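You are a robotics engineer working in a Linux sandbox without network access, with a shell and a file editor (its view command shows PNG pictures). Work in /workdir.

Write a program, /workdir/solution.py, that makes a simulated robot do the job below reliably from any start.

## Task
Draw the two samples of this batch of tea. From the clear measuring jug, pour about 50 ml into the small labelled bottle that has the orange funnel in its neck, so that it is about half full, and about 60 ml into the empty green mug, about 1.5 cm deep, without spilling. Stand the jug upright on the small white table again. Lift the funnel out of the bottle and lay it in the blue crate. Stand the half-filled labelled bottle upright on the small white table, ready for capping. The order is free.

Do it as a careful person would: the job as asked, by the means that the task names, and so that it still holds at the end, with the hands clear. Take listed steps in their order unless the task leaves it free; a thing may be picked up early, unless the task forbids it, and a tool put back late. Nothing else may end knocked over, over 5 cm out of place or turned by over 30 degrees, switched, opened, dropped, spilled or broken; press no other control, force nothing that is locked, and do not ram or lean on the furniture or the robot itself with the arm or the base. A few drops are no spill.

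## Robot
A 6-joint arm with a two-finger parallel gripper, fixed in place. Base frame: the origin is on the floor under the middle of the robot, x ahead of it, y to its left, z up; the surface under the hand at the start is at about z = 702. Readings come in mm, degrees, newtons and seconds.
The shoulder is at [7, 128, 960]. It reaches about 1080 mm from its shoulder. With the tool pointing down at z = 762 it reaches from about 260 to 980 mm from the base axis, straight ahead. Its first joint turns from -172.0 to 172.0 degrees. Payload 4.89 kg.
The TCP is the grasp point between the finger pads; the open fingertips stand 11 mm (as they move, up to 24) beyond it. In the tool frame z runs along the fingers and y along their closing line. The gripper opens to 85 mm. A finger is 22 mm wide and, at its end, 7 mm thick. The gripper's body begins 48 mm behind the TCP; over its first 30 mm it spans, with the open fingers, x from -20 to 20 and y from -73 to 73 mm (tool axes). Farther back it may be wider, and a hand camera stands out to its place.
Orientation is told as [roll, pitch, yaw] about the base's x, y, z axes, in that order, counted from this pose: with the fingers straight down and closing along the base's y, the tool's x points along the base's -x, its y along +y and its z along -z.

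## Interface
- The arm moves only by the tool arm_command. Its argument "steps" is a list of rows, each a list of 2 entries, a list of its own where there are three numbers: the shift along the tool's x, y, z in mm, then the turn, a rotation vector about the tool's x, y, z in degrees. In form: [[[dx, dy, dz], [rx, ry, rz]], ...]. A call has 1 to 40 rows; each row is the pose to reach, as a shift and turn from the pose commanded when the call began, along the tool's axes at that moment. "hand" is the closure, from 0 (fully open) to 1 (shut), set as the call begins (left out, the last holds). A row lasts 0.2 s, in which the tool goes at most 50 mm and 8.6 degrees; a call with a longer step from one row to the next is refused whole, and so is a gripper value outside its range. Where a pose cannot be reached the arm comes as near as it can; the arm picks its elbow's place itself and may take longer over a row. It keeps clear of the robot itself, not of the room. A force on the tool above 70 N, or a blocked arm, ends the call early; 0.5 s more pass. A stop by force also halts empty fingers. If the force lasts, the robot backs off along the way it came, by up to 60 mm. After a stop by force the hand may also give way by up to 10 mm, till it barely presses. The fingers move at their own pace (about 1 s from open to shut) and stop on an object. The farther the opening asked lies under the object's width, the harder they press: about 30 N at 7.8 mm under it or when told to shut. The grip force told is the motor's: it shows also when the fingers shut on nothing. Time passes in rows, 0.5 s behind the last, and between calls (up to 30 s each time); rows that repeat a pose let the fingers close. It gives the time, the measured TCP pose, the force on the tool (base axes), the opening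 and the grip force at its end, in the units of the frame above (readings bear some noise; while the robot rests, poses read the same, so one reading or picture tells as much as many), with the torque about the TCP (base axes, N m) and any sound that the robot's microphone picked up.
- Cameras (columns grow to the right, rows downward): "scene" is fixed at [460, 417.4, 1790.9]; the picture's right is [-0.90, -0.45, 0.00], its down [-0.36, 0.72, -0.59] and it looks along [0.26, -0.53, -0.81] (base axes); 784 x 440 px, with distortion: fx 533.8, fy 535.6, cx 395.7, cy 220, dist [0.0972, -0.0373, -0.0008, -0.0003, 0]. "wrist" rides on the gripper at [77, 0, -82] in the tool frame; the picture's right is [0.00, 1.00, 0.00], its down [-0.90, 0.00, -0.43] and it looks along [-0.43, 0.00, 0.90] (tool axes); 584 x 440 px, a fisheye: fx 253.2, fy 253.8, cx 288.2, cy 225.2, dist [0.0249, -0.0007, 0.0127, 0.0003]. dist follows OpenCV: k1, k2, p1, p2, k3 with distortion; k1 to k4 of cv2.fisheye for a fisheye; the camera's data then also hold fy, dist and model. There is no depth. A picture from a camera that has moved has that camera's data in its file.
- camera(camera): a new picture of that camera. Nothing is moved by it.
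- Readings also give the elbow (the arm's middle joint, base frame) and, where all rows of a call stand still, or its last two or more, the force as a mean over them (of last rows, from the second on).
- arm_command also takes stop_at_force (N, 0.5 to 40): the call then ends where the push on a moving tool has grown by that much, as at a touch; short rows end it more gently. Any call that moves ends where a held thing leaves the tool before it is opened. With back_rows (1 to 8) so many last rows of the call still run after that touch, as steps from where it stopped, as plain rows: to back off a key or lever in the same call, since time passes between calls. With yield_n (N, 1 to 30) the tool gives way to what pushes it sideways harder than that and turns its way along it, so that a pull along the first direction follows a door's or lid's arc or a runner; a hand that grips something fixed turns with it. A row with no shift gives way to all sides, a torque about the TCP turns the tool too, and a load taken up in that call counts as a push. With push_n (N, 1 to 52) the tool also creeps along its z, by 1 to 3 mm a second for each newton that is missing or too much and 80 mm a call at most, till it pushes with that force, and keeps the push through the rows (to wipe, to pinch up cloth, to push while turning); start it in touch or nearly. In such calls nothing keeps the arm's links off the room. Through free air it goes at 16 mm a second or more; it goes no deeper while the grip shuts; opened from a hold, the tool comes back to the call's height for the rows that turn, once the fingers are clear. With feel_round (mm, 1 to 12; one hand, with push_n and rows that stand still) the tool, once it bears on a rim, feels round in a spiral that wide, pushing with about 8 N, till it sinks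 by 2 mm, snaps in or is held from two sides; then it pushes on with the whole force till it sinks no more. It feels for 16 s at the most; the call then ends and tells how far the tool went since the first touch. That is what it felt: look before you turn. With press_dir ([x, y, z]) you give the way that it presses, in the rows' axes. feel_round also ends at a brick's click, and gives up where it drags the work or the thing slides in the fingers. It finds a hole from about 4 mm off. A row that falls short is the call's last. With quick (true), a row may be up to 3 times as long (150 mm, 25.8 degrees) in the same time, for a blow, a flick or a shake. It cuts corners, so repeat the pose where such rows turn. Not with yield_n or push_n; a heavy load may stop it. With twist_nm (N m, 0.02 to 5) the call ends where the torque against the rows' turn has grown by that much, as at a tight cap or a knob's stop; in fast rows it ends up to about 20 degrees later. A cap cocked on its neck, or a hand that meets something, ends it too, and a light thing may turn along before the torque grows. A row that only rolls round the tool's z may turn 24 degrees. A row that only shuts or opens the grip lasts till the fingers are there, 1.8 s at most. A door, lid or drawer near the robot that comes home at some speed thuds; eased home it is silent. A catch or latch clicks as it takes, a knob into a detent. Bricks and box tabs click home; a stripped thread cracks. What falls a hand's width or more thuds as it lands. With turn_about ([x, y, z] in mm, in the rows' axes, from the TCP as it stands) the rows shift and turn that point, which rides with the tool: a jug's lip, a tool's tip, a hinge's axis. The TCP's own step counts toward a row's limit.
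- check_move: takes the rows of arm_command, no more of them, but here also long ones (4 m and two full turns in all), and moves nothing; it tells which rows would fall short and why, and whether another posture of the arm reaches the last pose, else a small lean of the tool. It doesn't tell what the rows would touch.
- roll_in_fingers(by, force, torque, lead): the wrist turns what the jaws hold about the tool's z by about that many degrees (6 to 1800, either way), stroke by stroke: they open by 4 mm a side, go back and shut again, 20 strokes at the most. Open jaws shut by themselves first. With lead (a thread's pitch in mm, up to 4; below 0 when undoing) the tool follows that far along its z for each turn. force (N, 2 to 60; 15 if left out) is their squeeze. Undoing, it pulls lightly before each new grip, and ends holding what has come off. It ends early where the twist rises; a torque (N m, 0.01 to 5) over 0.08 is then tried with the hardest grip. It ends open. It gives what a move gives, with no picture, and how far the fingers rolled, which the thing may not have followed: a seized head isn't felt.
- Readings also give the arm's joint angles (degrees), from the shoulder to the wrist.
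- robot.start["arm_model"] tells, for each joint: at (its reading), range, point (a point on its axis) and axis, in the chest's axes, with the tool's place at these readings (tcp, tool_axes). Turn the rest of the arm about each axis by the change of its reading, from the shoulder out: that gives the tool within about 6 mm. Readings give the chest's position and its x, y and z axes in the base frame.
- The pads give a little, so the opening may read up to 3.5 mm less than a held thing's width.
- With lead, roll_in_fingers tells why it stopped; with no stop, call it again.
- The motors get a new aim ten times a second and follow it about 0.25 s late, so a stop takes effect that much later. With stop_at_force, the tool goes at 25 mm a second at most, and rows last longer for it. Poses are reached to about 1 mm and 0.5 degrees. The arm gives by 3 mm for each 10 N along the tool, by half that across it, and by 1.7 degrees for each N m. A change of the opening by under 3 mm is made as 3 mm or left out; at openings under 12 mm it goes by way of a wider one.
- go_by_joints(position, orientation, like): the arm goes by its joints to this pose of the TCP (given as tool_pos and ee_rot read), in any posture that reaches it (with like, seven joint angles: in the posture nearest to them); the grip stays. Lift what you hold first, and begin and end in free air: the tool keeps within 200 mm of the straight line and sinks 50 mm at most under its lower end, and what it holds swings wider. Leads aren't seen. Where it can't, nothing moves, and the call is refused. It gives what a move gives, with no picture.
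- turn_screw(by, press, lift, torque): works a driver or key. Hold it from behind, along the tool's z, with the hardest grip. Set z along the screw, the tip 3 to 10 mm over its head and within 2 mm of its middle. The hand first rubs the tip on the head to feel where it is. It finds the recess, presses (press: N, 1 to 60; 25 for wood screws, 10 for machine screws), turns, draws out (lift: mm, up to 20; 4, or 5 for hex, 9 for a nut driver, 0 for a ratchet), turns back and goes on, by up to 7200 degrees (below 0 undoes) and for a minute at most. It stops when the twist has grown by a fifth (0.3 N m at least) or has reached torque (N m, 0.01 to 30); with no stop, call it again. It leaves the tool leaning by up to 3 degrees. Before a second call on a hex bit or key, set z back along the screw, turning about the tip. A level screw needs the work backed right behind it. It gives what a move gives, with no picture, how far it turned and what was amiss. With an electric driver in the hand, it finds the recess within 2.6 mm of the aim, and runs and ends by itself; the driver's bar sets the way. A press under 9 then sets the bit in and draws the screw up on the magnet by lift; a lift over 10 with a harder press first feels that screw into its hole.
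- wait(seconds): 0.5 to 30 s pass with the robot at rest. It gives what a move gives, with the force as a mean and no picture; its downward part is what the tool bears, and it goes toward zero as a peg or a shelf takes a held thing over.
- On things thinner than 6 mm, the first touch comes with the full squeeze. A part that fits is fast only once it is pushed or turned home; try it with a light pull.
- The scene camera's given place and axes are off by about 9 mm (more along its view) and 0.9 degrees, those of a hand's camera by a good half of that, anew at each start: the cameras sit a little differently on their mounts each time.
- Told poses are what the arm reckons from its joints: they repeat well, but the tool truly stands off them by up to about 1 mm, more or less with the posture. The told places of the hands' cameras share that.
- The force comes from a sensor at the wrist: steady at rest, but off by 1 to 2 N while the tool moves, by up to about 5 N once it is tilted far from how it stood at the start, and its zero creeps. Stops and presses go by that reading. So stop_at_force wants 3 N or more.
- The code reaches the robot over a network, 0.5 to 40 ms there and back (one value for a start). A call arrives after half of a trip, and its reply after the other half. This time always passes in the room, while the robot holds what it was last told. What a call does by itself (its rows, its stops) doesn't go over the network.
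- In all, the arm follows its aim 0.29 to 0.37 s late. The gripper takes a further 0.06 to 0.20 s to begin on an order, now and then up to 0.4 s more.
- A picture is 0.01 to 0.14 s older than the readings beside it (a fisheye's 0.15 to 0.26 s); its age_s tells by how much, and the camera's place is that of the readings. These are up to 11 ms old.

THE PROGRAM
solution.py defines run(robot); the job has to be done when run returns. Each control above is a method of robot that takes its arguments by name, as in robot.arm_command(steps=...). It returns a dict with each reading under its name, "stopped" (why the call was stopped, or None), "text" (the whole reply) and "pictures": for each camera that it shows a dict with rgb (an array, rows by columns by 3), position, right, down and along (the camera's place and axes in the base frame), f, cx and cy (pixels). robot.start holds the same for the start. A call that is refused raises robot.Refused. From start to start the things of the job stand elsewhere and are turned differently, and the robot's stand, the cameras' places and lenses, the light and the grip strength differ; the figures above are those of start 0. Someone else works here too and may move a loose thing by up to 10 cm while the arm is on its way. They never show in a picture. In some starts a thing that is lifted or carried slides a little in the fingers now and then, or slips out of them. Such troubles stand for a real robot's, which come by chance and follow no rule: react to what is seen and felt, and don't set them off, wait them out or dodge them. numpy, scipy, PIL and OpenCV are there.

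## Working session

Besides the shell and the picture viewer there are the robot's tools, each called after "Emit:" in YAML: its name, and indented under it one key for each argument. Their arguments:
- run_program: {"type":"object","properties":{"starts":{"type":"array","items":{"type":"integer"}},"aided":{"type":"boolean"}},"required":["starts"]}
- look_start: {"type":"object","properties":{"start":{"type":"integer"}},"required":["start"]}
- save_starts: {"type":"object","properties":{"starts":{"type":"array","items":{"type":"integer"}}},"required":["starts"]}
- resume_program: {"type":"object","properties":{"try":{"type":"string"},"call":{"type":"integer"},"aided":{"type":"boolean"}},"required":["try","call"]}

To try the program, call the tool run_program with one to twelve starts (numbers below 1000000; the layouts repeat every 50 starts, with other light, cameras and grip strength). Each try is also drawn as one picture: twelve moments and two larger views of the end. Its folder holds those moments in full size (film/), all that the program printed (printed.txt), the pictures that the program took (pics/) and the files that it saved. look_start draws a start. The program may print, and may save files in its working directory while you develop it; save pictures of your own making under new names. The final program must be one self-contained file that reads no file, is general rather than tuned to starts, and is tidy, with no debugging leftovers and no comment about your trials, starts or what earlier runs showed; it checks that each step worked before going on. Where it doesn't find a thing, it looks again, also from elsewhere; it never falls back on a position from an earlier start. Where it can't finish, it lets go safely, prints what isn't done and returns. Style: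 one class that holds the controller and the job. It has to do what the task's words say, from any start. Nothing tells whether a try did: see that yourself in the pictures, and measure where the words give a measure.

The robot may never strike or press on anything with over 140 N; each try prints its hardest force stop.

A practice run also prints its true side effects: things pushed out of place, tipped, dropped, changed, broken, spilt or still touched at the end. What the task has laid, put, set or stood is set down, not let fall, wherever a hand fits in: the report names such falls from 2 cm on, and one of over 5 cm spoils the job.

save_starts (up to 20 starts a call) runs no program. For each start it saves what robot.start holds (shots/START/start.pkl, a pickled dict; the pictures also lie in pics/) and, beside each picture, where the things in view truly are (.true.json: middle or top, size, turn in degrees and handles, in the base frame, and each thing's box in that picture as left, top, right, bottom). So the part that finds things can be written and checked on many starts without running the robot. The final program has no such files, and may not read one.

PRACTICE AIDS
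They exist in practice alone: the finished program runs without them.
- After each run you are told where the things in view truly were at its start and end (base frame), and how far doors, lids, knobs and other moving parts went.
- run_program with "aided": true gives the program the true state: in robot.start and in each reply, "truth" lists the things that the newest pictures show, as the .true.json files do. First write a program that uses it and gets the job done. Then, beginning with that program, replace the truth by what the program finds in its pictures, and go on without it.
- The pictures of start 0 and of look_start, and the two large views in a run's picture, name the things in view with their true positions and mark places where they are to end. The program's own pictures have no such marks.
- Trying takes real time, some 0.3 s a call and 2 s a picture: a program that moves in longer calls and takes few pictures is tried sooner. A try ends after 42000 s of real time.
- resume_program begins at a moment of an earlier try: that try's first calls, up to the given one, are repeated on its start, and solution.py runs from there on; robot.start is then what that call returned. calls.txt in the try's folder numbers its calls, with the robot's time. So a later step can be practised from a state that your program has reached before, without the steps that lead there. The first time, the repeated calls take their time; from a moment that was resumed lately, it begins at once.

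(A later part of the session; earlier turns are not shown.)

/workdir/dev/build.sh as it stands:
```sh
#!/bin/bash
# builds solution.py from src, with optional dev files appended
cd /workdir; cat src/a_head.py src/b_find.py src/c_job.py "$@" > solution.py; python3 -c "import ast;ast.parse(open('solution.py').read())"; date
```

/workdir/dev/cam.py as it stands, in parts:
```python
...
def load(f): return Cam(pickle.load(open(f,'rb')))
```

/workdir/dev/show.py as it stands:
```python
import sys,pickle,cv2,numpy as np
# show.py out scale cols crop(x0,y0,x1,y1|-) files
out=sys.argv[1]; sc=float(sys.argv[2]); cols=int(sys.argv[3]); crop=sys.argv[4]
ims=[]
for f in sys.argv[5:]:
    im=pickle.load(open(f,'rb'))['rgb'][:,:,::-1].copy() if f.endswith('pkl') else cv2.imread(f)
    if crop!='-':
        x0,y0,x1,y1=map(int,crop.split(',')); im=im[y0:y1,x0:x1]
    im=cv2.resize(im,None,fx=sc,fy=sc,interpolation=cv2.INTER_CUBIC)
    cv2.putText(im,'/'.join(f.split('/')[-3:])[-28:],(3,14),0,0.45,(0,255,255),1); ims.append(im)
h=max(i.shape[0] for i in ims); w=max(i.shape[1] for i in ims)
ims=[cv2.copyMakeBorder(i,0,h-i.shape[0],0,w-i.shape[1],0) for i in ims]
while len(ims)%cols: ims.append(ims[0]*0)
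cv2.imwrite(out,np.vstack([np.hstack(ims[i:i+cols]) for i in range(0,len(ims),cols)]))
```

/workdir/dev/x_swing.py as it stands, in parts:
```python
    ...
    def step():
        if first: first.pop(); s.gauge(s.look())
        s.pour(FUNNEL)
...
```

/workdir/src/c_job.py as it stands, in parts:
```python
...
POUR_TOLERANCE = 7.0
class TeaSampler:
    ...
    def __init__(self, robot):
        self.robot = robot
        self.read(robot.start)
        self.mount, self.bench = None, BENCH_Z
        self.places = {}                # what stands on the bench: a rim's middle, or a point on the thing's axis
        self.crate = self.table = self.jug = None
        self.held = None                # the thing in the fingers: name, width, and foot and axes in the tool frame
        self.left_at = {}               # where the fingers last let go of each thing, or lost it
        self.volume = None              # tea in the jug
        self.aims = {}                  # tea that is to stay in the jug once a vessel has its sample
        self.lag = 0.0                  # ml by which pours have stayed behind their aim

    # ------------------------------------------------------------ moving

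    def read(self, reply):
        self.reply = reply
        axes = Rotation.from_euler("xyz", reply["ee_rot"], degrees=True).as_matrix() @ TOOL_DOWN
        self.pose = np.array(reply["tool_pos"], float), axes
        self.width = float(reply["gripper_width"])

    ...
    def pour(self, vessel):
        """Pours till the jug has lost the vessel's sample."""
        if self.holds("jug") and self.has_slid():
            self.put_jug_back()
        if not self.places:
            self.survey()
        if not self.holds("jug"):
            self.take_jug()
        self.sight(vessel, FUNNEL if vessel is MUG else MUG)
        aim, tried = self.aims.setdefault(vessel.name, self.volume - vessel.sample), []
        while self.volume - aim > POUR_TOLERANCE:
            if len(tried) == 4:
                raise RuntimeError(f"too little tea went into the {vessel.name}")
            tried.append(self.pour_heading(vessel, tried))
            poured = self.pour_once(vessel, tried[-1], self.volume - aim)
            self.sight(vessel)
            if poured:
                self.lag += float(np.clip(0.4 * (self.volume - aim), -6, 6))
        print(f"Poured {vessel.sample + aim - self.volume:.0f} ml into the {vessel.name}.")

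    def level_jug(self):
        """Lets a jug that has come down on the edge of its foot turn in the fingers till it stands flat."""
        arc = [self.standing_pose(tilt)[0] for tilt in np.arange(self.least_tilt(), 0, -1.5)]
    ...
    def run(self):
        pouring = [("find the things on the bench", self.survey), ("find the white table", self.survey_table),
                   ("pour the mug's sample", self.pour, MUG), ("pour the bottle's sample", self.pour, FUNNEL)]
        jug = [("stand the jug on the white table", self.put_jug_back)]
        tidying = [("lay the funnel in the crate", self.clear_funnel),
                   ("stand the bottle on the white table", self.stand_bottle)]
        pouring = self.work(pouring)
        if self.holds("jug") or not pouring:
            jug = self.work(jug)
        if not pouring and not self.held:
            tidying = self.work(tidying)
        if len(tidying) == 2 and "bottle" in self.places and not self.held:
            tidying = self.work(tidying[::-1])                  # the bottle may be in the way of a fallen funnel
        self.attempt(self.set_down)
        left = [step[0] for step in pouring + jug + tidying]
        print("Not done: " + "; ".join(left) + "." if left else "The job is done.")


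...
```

```bash
cd /workdir; python3 - <<'E'
import glob,re,numpy as np
rows=[]
for f in sorted(glob.glob('runs/0*/log.txt')):
    L=open(f).read().splitlines(); vol=None; run=f.split('/')[1]
    for i,l in enumerate(L):
        w=l.split()
        if len(w)>3 and w[1]=='sight':
            try: vol=float(w[3])
            except: pass
        if len(w)>3 and w[1]=='pour' and w[3]=='True':
            amt=float(w[7]); ev=''
            for m in L[i+1:i+12]:
                x=m.split()
                if x[1]=='held': ev+=' '+' '.join(x[2:])
                if x[1]=='sight': rows.append((run,w[2],amt,vol-float(x[3]),float(w[9]),ev)); break
e=np.array([r[3]-r[2] for r in rows if r[0]>='017']); print(len(e),'mean %.1f sd %.1f'%(e.mean(),e.std()),np.sort(e).round()[[0,1,2,3,4,5,-6,-5,-4,-3,-2,-1]])
for r in rows:
    if r[0]>='017' and (abs(r[3]-r[2])>6 or r[5]): print(r[0],r[1],'%.0f -> %.0f'%(r[2],r[3]),r[4],r[5][:90])
E
```

```text
193 mean 1.0 sd 2.9 [-8. -5. -4. -3. -3. -3.  5.  5.  5.  5.  8. 30.]
017_start12 mug 62 -> 64 0.0  [ 2.4 0.1 -5.8] [0.4 3.2 0. ] 304.0
017_start13 mug 62 -> 62 0.0  [ 2.3 0.4 -5.2] [-0.1 2.9 -0. ] 306.9
017_start14 mug 62 -> 62 0.0  None
017_start8 funnel 52 -> 52 0.5  [ 3.5 -0.1 -6.8] [ 0.1 4.7 -0. ] 254.0
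018_start20 mug 62 -> 63 0.0  None
019_start23 funnel 52 -> 53 -1.7  [ 1.3 -0.4 -2.5] [ 0.1 1.7 -0. ] 250.3
019_start24 mug 62 -> 66 0.0  [ 1.1 -0.9 -5.4] [-0.3 4. -0. ] 304.2
025_start24 mug 62 -> 70 0.0 
025_start24 funnel 52 -> 44 -3.3 
027_start17 funnel 52 -> 53 0.9  [ 2.2 0.1 -5. ] [0.1 3.6 0. ] 257.9
027_start35 mug 62 -> 63 0.0  [ 4.2 -0.3 -8.5] [0.1 5.1 0. ] 306.9
028_start1276 mug 62 -> 64 0.0  [ 2.4 -0.3 -4. ] [ 0.2 2.3 -0. ] 304.2
028_start254 funnel 52 -> 50 -1.1  [ 2.6 0.4 -5.7] [-0. 4.4 0. ] 254.0
028_start458 funnel 52 -> 53 -1.1  [ 2.4 0.1 -5.6] [-0. 3.3 -0. ] 253.0
028_start560 funnel 52 -> 51 -0.3  [ 2.1 0.3 -5.5] [0. 3. 0.] 255.2
035_start4011 funnel 52 -> 52 -2.0  [ 1.5 0.5 -2.7] [0. 2.3 0. ] 251.3
036_start24 mug 62 -> 60 0.0  [ 2.3 -0.9 -3.7] [-0.7 2.9 -0. ] 308.9
036_start27 mug 62 -> 63 0.0  [ 2.8 0.6 -7.6] [0.1 4.8 0. ] 306.2
038_start5015 funnel 52 -> 54 0.3  [ 3.4 0.6 -9.9] [-0. 6.7 -0. ] 253.5
042_start5021 funnel 52 -> 54 0.3  [ 2.5 0.3 -4.6] [ 0.2 3.6 -0. ] 253.0
043_start6103 funnel 52 -> 53 -0.6  [ 2.3 0.4 -6.3] [0. 4. 0.] 255.0
043_start6308 mug 62 -> 64 0.0  [ 1.4 -0.1 -4.3] [-0.2 2.4 0. ] 304.5
043_start6412 mug 62 -> 62 0.0  [ 4.4 0.1 -11.8] [ 0.2 7.3 -0. ] 306.9
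043_start6517 funnel 52 -> 56 1.2  [ 5.4 -0.4 -3.9] [0.1 0.4 0. ] 256.0
043_start6824 mug 62 -> 92 0.0  [ 4.1 0.7 -5.9] [-0.3 3.4 0. ] 278.0
043_start6929 funnel 52 -> 54 -0.0  [ 1.6 0.4 -3. ] [-0.1 2.4 0. ] 252.7
```

```bash
cd /workdir && python3 - <<'E'
p='src/c_job.py'; s=open(p).read()
def rep(a,b):
    global s
    assert s.count(a)==1,(a,s.count(a)); s=s.replace(a,b)
rep('''stayed behind their aim
''','''stayed behind their aim
        self.flaws = []                 # what went wrong for good, told at the end
''')
rep('''        print(f"Poured {vessel.sample + aim - self.volume:.0f} ml into the {vessel.name}.")
''','''        print(f"Poured {vessel.sample + aim - self.volume:.0f} ml into the {vessel.name}.")
        if aim - self.volume > 2 * POUR_TOLERANCE:
            self.flaws.append(f"keep to the measure for the {vessel.name}")
''')
rep('''left = [step[0] for step in pouring + jug + tidying]''','''left = self.flaws + [step[0] for step in pouring + jug + tidying]''')
open(p,'w').write(s)
E
dev/build.sh; awk 'length>120' solution.py; python3 -m pyflakes solution.py 2>&1 | head; grep -n "note(\|open(\|pickle\|truth" solution.py; ls runs/043_start6824/pics | tail -2; python3 dev/show.py /tmp/a.png 1.1 3 - $(for s in 6824 6308 6517 6000 6205 7138; do ls runs/043_start$s/pics/*wrist.png | tail -1; done)
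```

```text
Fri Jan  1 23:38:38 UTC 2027
python3.13: No module named pyflakes
218_wrist.json
218_wrist.png
```

View /tmp/a.png

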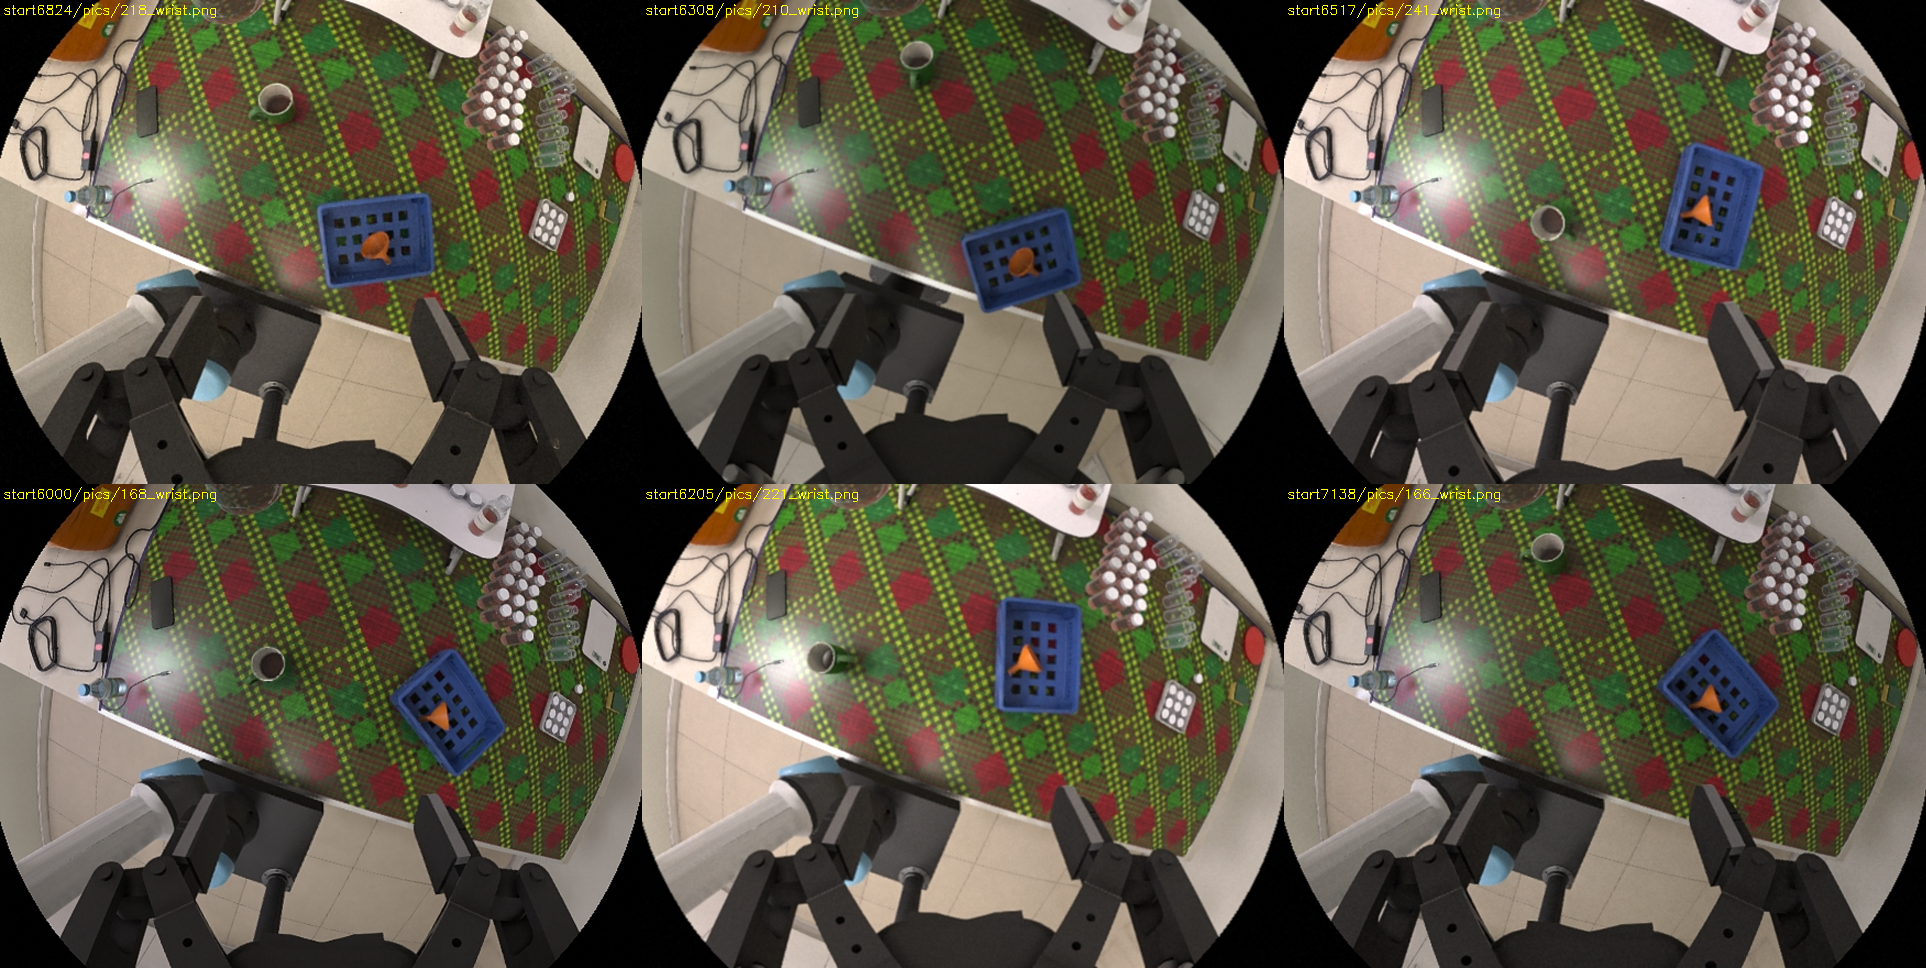

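```bash
cd /workdir && python3 - <<'E'
import re,ast
s=open('solution.py').read(); t=ast.parse(s)
names=[n.name for n in ast.walk(t) if isinstance(n,(ast.FunctionDef,ast.ClassDef))]+[x.id for n in t.body if isinstance(n,ast.Assign) for x in ast.walk(n.targets[0]) if isinstance(x,ast.Name)]
print('unused:',[n for n in names if len(re.findall(r'\b'+n+r'\b',s))<2 and n!='__init__'])
print('classes:',[n.name for n in t.body if isinstance(n,ast.ClassDef)], len(s.splitlines()),'lines')
E
diff <(cat dev/src_039/{a_head,b_find,c_job}.py) solution.py | grep '^>' | cut -c1-125; md5sum solution.py; cp solution.py dev/final_candidate.py
```

```text
unused: []
classes: ['TeaSampler'] 1441 lines
> def likely_seats(view, grip, foot, axes):
>     """For each swing of the held jug, the slide at which its rim stands out most, as (foot, axes), best first."""
>     image, aside = paleness(view), ((grip - foot) @ axes)[1]
>     seats = np.stack(np.meshgrid(np.arange(-100, -50, 2), aside, np.arange(76, 132, 2)), -1).reshape(-1, 1, 3)
>     found = []
>     for swing in range(-20, 56, 2):
>         swung = axes @ turn([0, swing, 0])
>         rims = (circle(JUG_RIM + gap, 32, 328, 40) + UP * JUG_HEIGHT for gap in (-1, 2))
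>         inside, outside = (sample(image, project(view, grip + (rim - seats) @ swung.T)) for rim in rims)
>         contrast = np.tanh((inside - outside) / 25).mean(1)
>         found.append((contrast.max(), grip - swung @ seats[contrast.argmax(), 0], swung))
>     return [seat[1:] for seat in sorted(found, key=lambda seat: -seat[0])]
> 
> 
>     """The foot and axes of the jug that hangs from that grip, however it has slid, and its tea (None if unclear)."""
>     fits = [fit_jug_rim(view, foot, axes, reaches) for reaches in ((4, 3, 2), (12, 7, 3, 2))]
>     fits += [fit_jug_rim(view, *seat, (5, 3, 2)) for seat in likely_seats(view, grip, foot, axes)[:5]]
>     fits = [fit for fit in fits if fit[0] > 0.55 and np.linalg.norm((grip - fit[1]) @ fit[2] - JUG_GRIP) < 50
>             and turn_between(axes, fit[2])[1] > -26]                  # a circle looks the same tipped far backward
> JUG_LEAN, JUG_LIFT, JUG_SAG, JUG_SWING = 35.0, 25.0, 8.0, 18.0
>         self.flaws = []                 # what went wrong for good, told at the end
>         self.lift_jug()
>         self.check_seat(self.look())
>     def lift_jug(self):
>         """Lifts the gripped jug a little, and stands it down again if it has not come along with the hand."""
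>         self.gauge(self.look())
>         if self.has_slid():
>     def standing_pose(self, tilt):
>         """The tool's pose that stands the held jug in its place, on the front edge of its foot if it is tilted."""
>         edge, axes = np.array([JUG_FRONT[2, 0], 0, 0]), jug_axes(self.jug.heading, tilt)
>         return self.setting(self.jug.foot + (jug_axes(self.jug.heading) - axes) @ edge, axes)
>         position, axes = self.standing_pose(self.least_tilt())
>         return position - way(self.jug.heading) * back + UP * JUG_LIFT, axes
>     def least_tilt(self):
>         """The part of the jug's swing that the wrist is not to make up for."""
>         return max(self.swing() - JUG_SWING - 2, 0.0)
> 
>     def has_slid(self):
>         sag = -(self.held.foot @ self.held.axes)[2] - JUG_GRIP[2]
>         return sag > JUG_SAG or abs(self.swing()) > JUG_SWING
> 
>     def gauge(self, view):
>         return jug
> 
>     def check_seat(self, view):
>         """Gauges the jug and makes sure that it still sits well enough to be carried on."""
>         jug = self.gauge(view)
>         if self.has_slid():
>             raise RuntimeError("the jug has slid in the fingers")
>         jug, settled = self.check_seat(view), set()
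>         jug = self.check_seat(view)
>         if self.holds("jug") and self.has_slid():
>         if aim - self.volume > 2 * POUR_TOLERANCE:
>             self.flaws.append(f"keep to the measure for the {vessel.name}")
> 
>     def level_jug(self):
>         """Lets a jug that has come down on the edge of its foot turn in the fingers till it stands flat."""
>         arc = [self.standing_pose(tilt)[0] for tilt in np.arange(self.least_tilt(), 0, -1.5)]
>         if len(arc) > 1:
>             self.follow([(self.pose[0] + place - arc[0], self.pose[1]) for place in arc[1:]], stop_at_force=15)
>             if not self.gauge(self.look()):
>             goal = self.standing_pose(self.least_tilt())
>             self.level_jug()
>             goal = self.lip_pose(lip, bearing(tipped[:, 1]) - 90, self.least_tilt())
>         if self.holds("jug"):
>             self.gauge(self.look())
>         if not self.held:
>             return
>         self.attempt(self.set_down)
>         left = self.flaws + [step[0] for step in pouring + jug + tidying]
7afd82707f608bd6c7bc598ea177cb36  solution.py
```

Emit:
run_program:
  starts: [40,41,42,43,44,45,46,47,48,49]

```text
start 40: the program ran to its end; ended at 229 s after 135 calls; force stops 0; side effects: none; picture: runs/044_start40/film.png
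truly, at the start (base frame, mm): measuring jug middle [907.0, 131.0, 1009.0], turned 10.0 degrees; labelled sample bottle middle [570.0, -50.0, 756.0], turned -90.0 degrees; tasting mug middle [700.0, -34.0, 749.0], turned -45.0 degrees; small orange funnel middle [570.0, -50.0, 815.0], turned -90.0 degrees; crate top [493.0, -404.0, 714.0], turned -80.0 degrees
truly, at the end (base frame, mm): measuring jug middle [909.0, 131.0, 1009.0], turned 10.0 degrees; labelled sample bottle middle [864.0, -238.0, 1003.0], turned -136.0 degrees; tasting mug middle [700.0, -34.0, 749.0], turned -45.0 degrees; white lap table top [965.0, -50.0, 949.0], turned -90.0 degrees; small orange funnel middle [460.0, -437.0, 735.0], turned -40.0 degrees; crate top [493.0, -404.0, 714.0], turned -80.0 degrees; white screw cap middle [927.0, -209.0, 956.0], turned -30.0 degrees; white screw cap middle [927.0, -170.0, 956.0], turned 120.0 degrees; open tea bottle middle [890.0, -55.0, 1003.0], turned 50.0 degrees; white screw cap middle [942.0, -136.0, 956.0], turned -90.0 degrees; white screw cap middle [1025.0, -157.0, 1053.0], turned 145.0 degrees; white screw cap middle [1038.0, -210.0, 1053.0], turned -168.0 degrees; white screw cap middle [1024.0, -112.0, 1053.0], turned 98.0 degrees; open tea bottle middle [892.0, 45.0, 1003.0], turned -20.0 degrees; small tea bottle middle [1025.0, -157.0, 1003.0], turned 145.0 degrees; small tea bottle middle [1038.0, -210.0, 1003.0], turned -168.0 degrees
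truly, parts that move: right table leg turns from 0 (shut) to 99 (open) degrees: -0 at the start, -0 to -0 on the way, -0 at the end; left table leg turns from 0 (shut) to 99 (open) degrees: -0 at the start, -0 to -0 on the way, -0 at the end
Poured 65 ml into the mug.
Poured 54 ml into the funnel.
The job is done.

start 41: the program ran to its end; ended at 223 s after 141 calls; force stops 0; side effects: none; picture: runs/044_start41/film.png
truly, at the start (base frame, mm): measuring jug middle [907.0, 131.0, 1009.0], turned 10.0 degrees; labelled sample bottle middle [570.0, -50.0, 756.0], turned -90.0 degrees; tasting mug middle [463.0, 180.0, 749.0], turned -7.0 degrees; white lap table top [965.0, -50.0, 949.0], turned -90.0 degrees; small orange funnel middle [570.0, -50.0, 815.0], turned -90.0 degrees; crate top [562.0, -380.0, 714.0], turned -109.0 degrees
truly, at the end (base frame, mm): measuring jug middle [909.0, 134.0, 1009.0], turned 10.0 degrees; labelled sample bottle middle [867.0, -238.0, 1003.0], turned -136.0 degrees; tasting mug middle [463.0, 180.0, 749.0], turned -7.0 degrees; white lap table top [965.0, -50.0, 949.0], turned -90.0 degrees; small orange funnel middle [528.0, -349.0, 735.0], turned -130.0 degrees; crate top [562.0, -380.0, 714.0], turned -109.0 degrees; white screw cap middle [927.0, -209.0, 956.0], turned -30.0 degrees; white screw cap middle [927.0, -170.0, 956.0], turned 120.0 degrees; open tea bottle middle [890.0, -55.0, 1003.0], turned 50.0 degrees; white screw cap middle [942.0, -136.0, 956.0], turned -90.0 degrees; white screw cap middle [1025.0, -157.0, 1053.0], turned 145.0 degrees; white screw cap middle [1038.0, -210.0, 1053.0], turned -168.0 degrees; white screw cap middle [1024.0, -112.0, 1053.0], turned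 98.0 degrees; open tea bottle middle [892.0, 45.0, 1003.0], turned -20.0 degrees; small tea bottle middle [1025.0, -157.0, 1003.0], turned 145.0 degrees; small tea bottle middle [1038.0, -210.0, 1003.0], turned -168.0 degrees
truly, parts that move: left table leg turns from 0 (shut) to 99 (open) degrees: -0 at the start, -0 to -0 on the way, -0 at the end; right table leg turns from 0 (shut) to 99 (open) degrees: -0 at the start, -0 to -0 on the way, -0 at the end
Poured 63 ml into the mug.
Poured 52 ml into the funnel.
The job is done.

start 42: the program ran to its end; ended at 73 s after 74 calls; force stops 0; side effects: none; picture: runs/044_start42/film.png
truly, at the start (base frame, mm): measuring jug middle [937.0, 137.0, 1009.0], turned 177.0 degrees; labelled sample bottle middle [620.0, -50.0, 756.0], turned -90.0 degrees; tasting mug middle [678.0, 197.0, 749.0], turned -9.0 degrees; white lap table top [1015.0, -50.0, 949.0], turned -90.0 degrees; small orange funnel middle [620.0, -50.0, 815.0], turned -90.0 degrees; crate top [552.0, -353.0, 714.0], turned -22.0 degrees; blue bottle cap middle [306.0, 524.0, 862.0], turned -70.0 degrees
truly, at the end (base frame, mm): measuring jug middle [937.0, 137.0, 1009.0], turned 177.0 degrees; labelled sample bottle middle [620.0, -50.0, 756.0], turned -90.0 degrees; tasting mug middle [678.0, 197.0, 749.0], turned -9.0 degrees; white lap table top [1015.0, -50.0, 949.0], turned -90.0 degrees; small orange funnel middle [620.0, -50.0, 815.0], turned -90.0 degrees; crate top [552.0, -353.0, 714.0], turned -22.0 degrees; open tea bottle middle [942.0, 45.0, 1003.0], turned -20.0 degrees; open tea bottle middle [940.0, -55.0, 1003.0], turned 50.0 degrees; open tea bottle middle [1024.0, 42.0, 1003.0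], turned -90.0 degrees; white screw cap middle [1075.0, 75.0, 1053.0], turned -90.0 degrees; white screw cap middle [1076.0, 21.0, 1053.0], turned -43.0 degrees; small tea bottle middle [1075.0, 75.0, 1003.0], turned -90.0 degrees; white screw cap middle [1084.0, -26.0, 1053.0], turned 4.0 degrees; small tea bottle middle [1076.0, 21.0, 1003.0], turned -43.0 degrees; white screw cap middle [1075.0, -69.0, 1053.0], turned 51.0 degrees; white lap table middle [1006.0, -51.0, 932.0], turned -90.0 degrees
Trouble: the jug's rim is out of reach.
Trouble: the jug's rim is out of reach.
Trouble: the jug's rim is out of reach.
Trouble: the jug's rim is out of reach.
Trouble: the jug's rim is out of reach.
Not done: pour the mug's sample; pour the bottle's sample; stand the jug on the white table; lay the funnel in the crate; stand the bottle on the white table.

start 43: the program ran to its end; ended at 322 s after 197 calls; force stops 0; side effects: none; picture: runs/044_start43/film.png
truly, at the start (base frame, mm): measuring jug middle [957.0, 181.0, 1009.0], turned 10.0 degrees; labelled sample bottle middle [620.0, 0.0, 756.0], turned -90.0 degrees; tasting mug middle [689.0, 151.0, 749.0], turned 47.0 degrees; white lap table top [1015.0, 0.0, 949.0], turned -90.0 degrees; small orange funnel middle [620.0, 0.0, 815.0], turned -90.0 degrees; crate top [378.0, -323.0, 714.0], turned 94.0 degrees
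truly, at the end (base frame, mm): measuring jug middle [960.0, 184.0, 1009.0], turned 8.0 degrees; labelled sample bottle middle [919.0, -188.0, 1003.0], turned -143.0 degrees; tasting mug middle [689.0, 151.0, 749.0], turned 47.0 degrees; white lap table top [1015.0, 0.0, 949.0], turned -90.0 degrees; small orange funnel middle [345.0, -353.0, 735.0], turned -43.0 degrees; crate top [378.0, -323.0, 714.0], turned 94.0 degrees; white screw cap middle [977.0, -159.0, 956.0], turned -30.0 degrees; white screw cap middle [977.0, -120.0, 956.0], turned 120.0 degrees; open tea bottle middle [940.0, -5.0, 1003.0], turned 50.0 degrees; white screw cap middle [992.0, -86.0, 956.0], turned -90.0 degrees; white screw cap middle [1075.0, -107.0, 1053.0], turned 145.0 degrees; white screw cap middle [1088.0, -160.0, 1053.0], turned -168.0 degrees; white screw cap middle [1074.0, -62.0, 1053.0], turned 98.0 degrees; small tea bottle middle [1075.0, -107.0, 1003.0], turned 145.0 degrees; open tea bottle middle [942.0, 95.0, 1003.0], turned -20.0 degrees; small tea bottle middle [1088.0, -160.0, 1003.0], turned -168.0 degrees
truly, parts that move: left table leg turns from 0 (shut) to 99 (open) degrees: -0 at the start, -0 to -0 on the way, -0 at the end; right table leg turns from 0 (shut) to 99 (open) degrees: -0 at the start, -0 to -0 on the way, -0 at the end
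Trouble: the jug has slid in the fingers.
Poured 62 ml into the mug.
Poured 56 ml into the funnel.
The job is done.

start 44: the program ran to its end; ended at 226 s after 140 calls; force stops 0; side effects: none; picture: runs/044_start44/film.png
truly, at the start (base frame, mm): measuring jug middle [907.0, 181.0, 1009.0], turned 10.0 degrees; labelled sample bottle middle [570.0, 0.0, 756.0], turned -90.0 degrees; tasting mug middle [529.0, 156.0, 749.0], turned -120.0 degrees; white lap table top [965.0, 0.0, 949.0], turned -90.0 degrees; small orange funnel middle [570.0, 0.0, 815.0], turned -90.0 degrees; crate top [498.0, -292.0, 714.0], turned 120.0 degrees; open tea bottle middle [890.0, -5.0, 1003.0], turned 50.0 degrees
truly, at the end (base frame, mm): measuring jug middle [909.0, 181.0, 1009.0], turned 10.0 degrees; labelled sample bottle middle [864.0, -187.0, 1003.0], turned -138.0 degrees; tasting mug middle [529.0, 156.0, 749.0], turned -120.0 degrees; white lap table top [965.0, 0.0, 949.0], turned -90.0 degrees; small orange funnel middle [528.0, -258.0, 735.0], turned 157.0 degrees; crate top [498.0, -292.0, 714.0], turned 120.0 degrees; white screw cap middle [927.0, -159.0, 956.0], turned -30.0 degrees; white screw cap middle [927.0, -120.0, 956.0], turned 120.0 degrees; open tea bottle middle [890.0, -5.0, 1003.0], turned 50.0 degrees; white screw cap middle [942.0, -86.0, 956.0], turned -90.0 degrees; white screw cap middle [1025.0, -107.0, 1053.0], turned 145.0 degrees; white screw cap middle [1038.0, -160.0, 1053.0], turned -168.0 degrees; white screw cap middle [1024.0, -62.0, 1053.0], turned 98.0 degrees; open tea bottle middle [892.0, 95.0, 1003.0], turned -20.0 degrees; small tea bottle middle [1025.0, -107.0, 1003.0], turned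 145.0 degrees; small tea bottle middle [1038.0, -160.0, 1003.0], turned -168.0 degrees
truly, parts that move: right table leg turns from 0 (shut) to 99 (open) degrees: -0 at the start, -0 to -0 on the way, -0 at the end
Poured 60 ml into the mug.
Poured 53 ml into the funnel.
The job is done.

start 45: the program ran to its end; ended at 221 s after 139 calls; force stops 0; side effects: none; picture: runs/044_start45/film.png
truly, at the start (base frame, mm): measuring jug middle [957.0, 81.0, 1009.0], turned 10.0 degrees; labelled sample bottle middle [620.0, -100.0, 756.0], turned -90.0 degrees; tasting mug middle [448.0, 71.0, 749.0], turned -98.0 degrees; white lap table top [1015.0, -100.0, 949.0], turned -90.0 degrees; small orange funnel middle [620.0, -100.0, 815.0], turned -90.0 degrees; crate top [471.0, -378.0, 714.0], turned -98.0 degrees
truly, at the end (base frame, mm): measuring jug middle [959.0, 81.0, 1009.0], turned 10.0 degrees; labelled sample bottle middle [912.0, -273.0, 1003.0], turned -133.0 degrees; tasting mug middle [448.0, 71.0, 749.0], turned -98.0 degrees; white lap table top [1015.0, -100.0, 949.0], turned -90.0 degrees; small orange funnel middle [440.0, -347.0, 735.0], turned -120.0 degrees; crate top [471.0, -378.0, 714.0], turned -98.0 degrees; open tea bottle middle [940.0, -105.0, 1003.0], turned 50.0 degrees; white screw cap middle [977.0, -259.0, 956.0], turned -30.0 degrees; white screw cap middle [977.0, -220.0, 956.0], turned 120.0 degrees; white screw cap middle [992.0, -186.0, 956.0], turned -90.0 degrees; white screw cap middle [1075.0, -207.0, 1053.0], turned 145.0 degrees; open tea bottle middle [942.0, -5.0, 1003.0], turned -20.0 degrees; white screw cap middle [1088.0, -260.0, 1053.0], turned -168.0 degrees; white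 screw cap middle [1074.0, -162.0, 1053.0], turned 98.0 degrees; small tea bottle middle [1075.0, -207.0, 1003.0], turned 145.0 degrees; white lap table middle [1006.0, -101.0, 932.0], turned -90.0 degrees
truly, parts that move: left table leg turns from 0 (shut) to 99 (open) degrees: -0 at the start, -0 to -0 on the way, -0 at the end; right table leg turns from 0 (shut) to 99 (open) degrees: -0 at the start, -0 to -0 on the way, -0 at the end
Poured 61 ml into the mug.
Poured 54 ml into the funnel.
The job is done.

start 46: the program ran to its end; ended at 263 s after 156 calls; force stops 0; side effects: none; picture: runs/044_start46/film.png
truly, at the start (base frame, mm): measuring jug middle [907.0, 131.0, 1009.0], turned 10.0 degrees; labelled sample bottle middle [570.0, -50.0, 756.0], turned -90.0 degrees; tasting mug middle [434.0, 96.0, 749.0], turned 121.0 degrees; white lap table top [965.0, -50.0, 949.0], turned -90.0 degrees; small orange funnel middle [570.0, -50.0, 815.0], turned -90.0 degrees; crate top [429.0, -260.0, 714.0], turned -106.0 degrees; open tea bottle middle [890.0, -55.0, 1003.0], turned 50.0 degrees
truly, at the end (base frame, mm): measuring jug middle [910.0, 130.0, 1009.0], turned 10.0 degrees; labelled sample bottle middle [864.0, -240.0, 1003.0], turned -139.0 degrees; tasting mug middle [434.0, 96.0, 749.0], turned 121.0 degrees; white lap table top [965.0, -50.0, 949.0], turned -90.0 degrees; small orange funnel middle [401.0, -227.0, 735.0], turned -127.0 degrees; white screw cap middle [927.0, -209.0, 956.0], turned -30.0 degrees; white screw cap middle [927.0, -170.0, 956.0], turned 120.0 degrees; open tea bottle middle [890.0, -55.0, 1003.0], turned 50.0 degrees; white screw cap middle [942.0, -136.0, 956.0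], turned -90.0 degrees; white screw cap middle [1025.0, -157.0, 1053.0], turned 145.0 degrees; white screw cap middle [1038.0, -210.0, 1053.0], turned -168.0 degrees; white screw cap middle [1024.0, -112.0, 1053.0], turned 98.0 degrees; open tea bottle middle [892.0, 45.0, 1003.0], turned -20.0 degrees; small tea bottle middle [1025.0, -157.0, 1003.0], turned 145.0 degrees; small tea bottle middle [1038.0, -210.0, 1003.0], turned -168.0 degrees; white lap table middle [956.0, -51.0, 932.0], turned -90.0 degrees
truly, parts that move: left table leg turns from 0 (shut) to 99 (open) degrees: -0 at the start, -0 to -0 on the way, -0 at the end; right table leg turns from 0 (shut) to 99 (open) degrees: -0 at the start, -0 to -0 on the way, -0 at the end
Poured 61 ml into the mug.
Poured 52 ml into the funnel.
The job is done.

start 47: the program ran to its end; ended at 222 s after 141 calls; force stops 0; side effects: none; picture: runs/044_start47/film.png
truly, at the start (base frame, mm): measuring jug middle [907.0, 181.0, 1009.0], turned 10.0 degrees; labelled sample bottle middle [570.0, 0.0, 756.0], turned -90.0 degrees; tasting mug middle [506.0, 195.0, 749.0], turned -5.0 degrees; white lap table top [965.0, 0.0, 949.0], turned -90.0 degrees; small orange funnel middle [570.0, 0.0, 815.0], turned -90.0 degrees; crate top [427.0, -220.0, 714.0], turned -125.0 degrees; open tea bottle middle [890.0, -5.0, 1003.0], turned 50.0 degrees
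truly, at the end (base frame, mm): measuring jug middle [909.0, 180.0, 1009.0], turned 10.0 degrees; labelled sample bottle middle [866.0, -190.0, 1003.0], turned -137.0 degrees; tasting mug middle [506.0, 195.0, 749.0], turned -5.0 degrees; white lap table top [965.0, 0.0, 949.0], turned -90.0 degrees; small orange funnel middle [404.0, -186.0, 735.0], turned -153.0 degrees; crate top [427.0, -220.0, 714.0], turned -125.0 degrees; white screw cap middle [927.0, -159.0, 956.0], turned -30.0 degrees; white screw cap middle [927.0, -120.0, 956.0], turned 120.0 degrees; open tea bottle middle [890.0, -5.0, 1003.0], turned 50.0 degrees; white screw cap middle [942.0, -86.0, 956.0], turned -90.0 degrees; white screw cap middle [1025.0, -107.0, 1053.0], turned 145.0 degrees; white screw cap middle [1038.0, -160.0, 1053.0], turned -168.0 degrees; white screw cap middle [1024.0, -62.0, 1053.0], turned 98.0 degrees; small tea bottle middle [1025.0, -107.0, 1003.0], turned 145.0 degrees; open tea bottle middle [892.0, 95.0, 1003.0], turned -20.0 degrees; small tea bottle middle [1038.0, -160.0, 1003.0], turned -168.0 degrees
truly, parts that move: right table leg turns from 0 (shut) to 99 (open) degrees: -0 at the start, -0 to -0 on the way, -0 at the end
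Poured 64 ml into the mug.
Poured 49 ml into the funnel.
The job is done.

start 48: the program ran to its end; ended at 236 s after 145 calls; force stops 0; side effects: none; picture: runs/044_start48/film.png
truly, at the start (base frame, mm): measuring jug middle [907.0, 181.0, 1009.0], turned 10.0 degrees; labelled sample bottle middle [570.0, 0.0, 756.0], turned -90.0 degrees; tasting mug middle [463.0, 173.0, 749.0], turned 9.0 degrees; white lap table top [965.0, 0.0, 949.0], turned -90.0 degrees; small orange funnel middle [570.0, 0.0, 815.0], turned -90.0 degrees; crate top [502.0, -261.0, 714.0], turned 43.0 degrees; blue bottle cap middle [256.0, 574.0, 862.0], turned -70.0 degrees
truly, at the end (base frame, mm): measuring jug middle [910.0, 181.0, 1009.0], turned 10.0 degrees; labelled sample bottle middle [862.0, -175.0, 1003.0], turned -137.0 degrees; tasting mug middle [463.0, 173.0, 749.0], turned 9.0 degrees; white lap table top [965.0, 0.0, 949.0], turned -90.0 degrees; small orange funnel middle [482.0, -238.0, 735.0], turned -144.0 degrees; crate top [502.0, -261.0, 714.0], turned 43.0 degrees; white screw cap middle [927.0, -159.0, 956.0], turned -30.0 degrees; open tea bottle middle [890.0, -5.0, 1003.0], turned 50.0 degrees; white screw cap middle [927.0, -120.0, 956.0], turned 120.0 degrees; white screw cap middle [942.0, -86.0, 956.0], turned -90.0 degrees; white screw cap middle [1025.0, -107.0, 1053.0], turned 145.0 degrees; white screw cap middle [1038.0, -160.0, 1053.0], turned -168.0 degrees; open tea bottle middle [892.0, 95.0, 1003.0], turned -20.0 degrees; white screw cap middle [1024.0, -62.0, 1053.0], turned 98.0 degrees; small tea bottle middle [1025.0, -107.0, 1003.0], turned 145.0 degrees; white lap table middle [956.0, -1.0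, 932.0], turned -90.0 degrees
truly, parts that move: left table leg turns from 0 (shut) to 99 (open) degrees: -0 at the start, -0 to -0 on the way, -0 at the end; right table leg turns from 0 (shut) to 99 (open) degrees: -0 at the start, -0 to -0 on the way, -0 at the end
Poured 63 ml into the mug.
Poured 55 ml into the funnel.
The job is done.

start 49: the program ran to its end; ended at 221 s after 137 calls; force stops 0; side effects: none; picture: runs/044_start49/film.png
truly, at the start (base frame, mm): measuring jug middle [907.0, 131.0, 1009.0], turned 10.0 degrees; labelled sample bottle middle [570.0, -50.0, 756.0], turned -90.0 degrees; tasting mug middle [336.0, 167.0, 749.0], turned 109.0 degrees; white lap table top [965.0, -50.0, 949.0], turned -90.0 degrees; small orange funnel middle [570.0, -50.0, 815.0], turned -90.0 degrees; crate top [589.0, -384.0, 714.0], turned -102.0 degrees
truly, at the end (base frame, mm): measuring jug middle [909.0, 131.0, 1009.0], turned 10.0 degrees; labelled sample bottle middle [865.0, -241.0, 1003.0], turned -136.0 degrees; tasting mug middle [336.0, 167.0, 749.0], turned 109.0 degrees; white lap table top [965.0, -50.0, 949.0], turned -90.0 degrees; small orange funnel middle [556.0, -358.0, 735.0], turned -120.0 degrees; crate top [589.0, -384.0, 714.0], turned -102.0 degrees; white screw cap middle [927.0, -209.0, 956.0], turned -30.0 degrees; white screw cap middle [927.0, -170.0, 956.0], turned 120.0 degrees; open tea bottle middle [890.0, -55.0, 1003.0], turned 50.0 degrees; white screw cap middle [942.0, -136.0, 956.0], turned -90.0 degrees; white screw cap middle [1025.0, -157.0, 1053.0], turned 145.0 degrees; white screw cap middle [1038.0, -210.0, 1053.0], turned -168.0 degrees; white screw cap middle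 [1024.0, -112.0, 1053.0], turned 98.0 degrees; small tea bottle middle [1025.0, -157.0, 1003.0], turned 145.0 degrees; open tea bottle middle [892.0, 45.0, 1003.0], turned -20.0 degrees; small tea bottle middle [1038.0, -210.0, 1003.0], turned -168.0 degrees
truly, parts that move: right table leg turns from 0 (shut) to 99 (open) degrees: -0 at the start, -0 to -0 on the way, -0 at the end
Poured 63 ml into the mug.
Poured 55 ml into the funnel.
The job is done.
```

```bash
cd /workdir; ls dev; ls runs/044_start42/pics | head -40 | tr '\n' ' '; python3 dev/show.py /tmp/a.png 1.4 2 - runs/044_start42/pics/000_scene.png $(ls runs/044_start42/pics/*wrist.png | sed -n 8p); python3 - <<'E'
import pickle,glob
f=sorted(glob.glob('/workdir/shots/*/start.pkl'))[0]; d=pickle.load(open(f,'rb')); print(d['arm_model'])
E
grep -l "" runs/0*/log.txt >/dev/null; grep -h " jug \[" runs/0*/log.txt | awk '{print $NF}' | sort -n | awk '$1>30' | tr '\n' ' '
```

```text
at.py
build.sh
c_job_old.py
cam.py
dbg.py
e1.py
e2.py
e3.py
e4.py
e5.py
e6.py
e7.py
final_candidate.py
g1.py
g2.py
jug.py
kin.py
lib.py
mk.sh
mont.py
mounts.pkl
off.py
pour.py
rank.py
show.py
src_038
src_039
t1.py
t10.py
t11.py
t12.py
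t2.py
t3.py
t4.py
t5.py
t6.py
t7.py
t8.py
t9.py
t_events.py
t_geo.py
t_held.py
t_loose.py
t_low.py
t_low2.py
t_low3.py
t_prepour.py
t_ring.py
t_room.py
t_spot.py
t_wide.py
tab.py
vol.py
x_cal.py
x_fake.py
x_replay.py
x_res28.py
x_res5021.py
x_second.py
x_swing.py
000_scene.json 000_scene.png 000_wrist.json 000_wrist.png 002_wrist.json 002_wrist.png 006_wrist.json 006_wrist.png 009_wrist.json 009_wrist.png 013_wrist.json 013_wrist.png 017_wrist.json 017_wrist.png 020_wrist.json 020_wrist.png 024_wrist.json 024_wrist.png 034_wrist.json 034_wrist.png 038_wrist.json 038_wrist.png 048_wrist.json 048_wrist.png 051_wrist.json 051_wrist.png 062_wrist.json 062_wrist.png 065_wrist.json 065_wrist.png 075_wrist.json 075_wrist.png 079_wrist.json 079_wrist.png {'at': [22.45, -10.76, 0.0, 89.94, 79.27, 90.03, 22.41], 'range': [[-170.0, 170.0], [-95.0, 112.0], [0.0, 0.0], [2.0, 164.0], [-66.0, 273.0], [-170.0, 170.0], [-175.0, 175.0]], 'point': [[60.0, 0.0, 0.0], [7.3, 127.5, 0.0], [7.3, 127.5, 0.0], [-16.0, -23.8, 417.5], [339.8, 123.2, 491.1], [291.3, 240.6, 491.1], [383.9, 278.8, 391.3]], 'axis': [[0.0, 0.0, 1.0], [-0.382, 0.9242, 0.0], [0.0, 0.0, 0.0], [-0.382, 0.9242, 0.0], [0.382, -0.9242, 0.0], [-0.9242, -0.382, -0.0015], [0.0016, 0.0001, -1.0]], 'slides': [False, False, False, False, False, False, False], 'tcp': [384.1, 278.8, 249.2], 'tool_axes': [[-1.0, -0.0007, -0.0016], [-0.0007, 1.0, 0.0001], [0.0016, 0.0001, -1.0]]}
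179.9 179.9 180.0 180.6 180.6 181.2 181.2 181.3 270.8 272.9 274.6 274.7 274.7 276.7 276.8 277.6 328.4 
```

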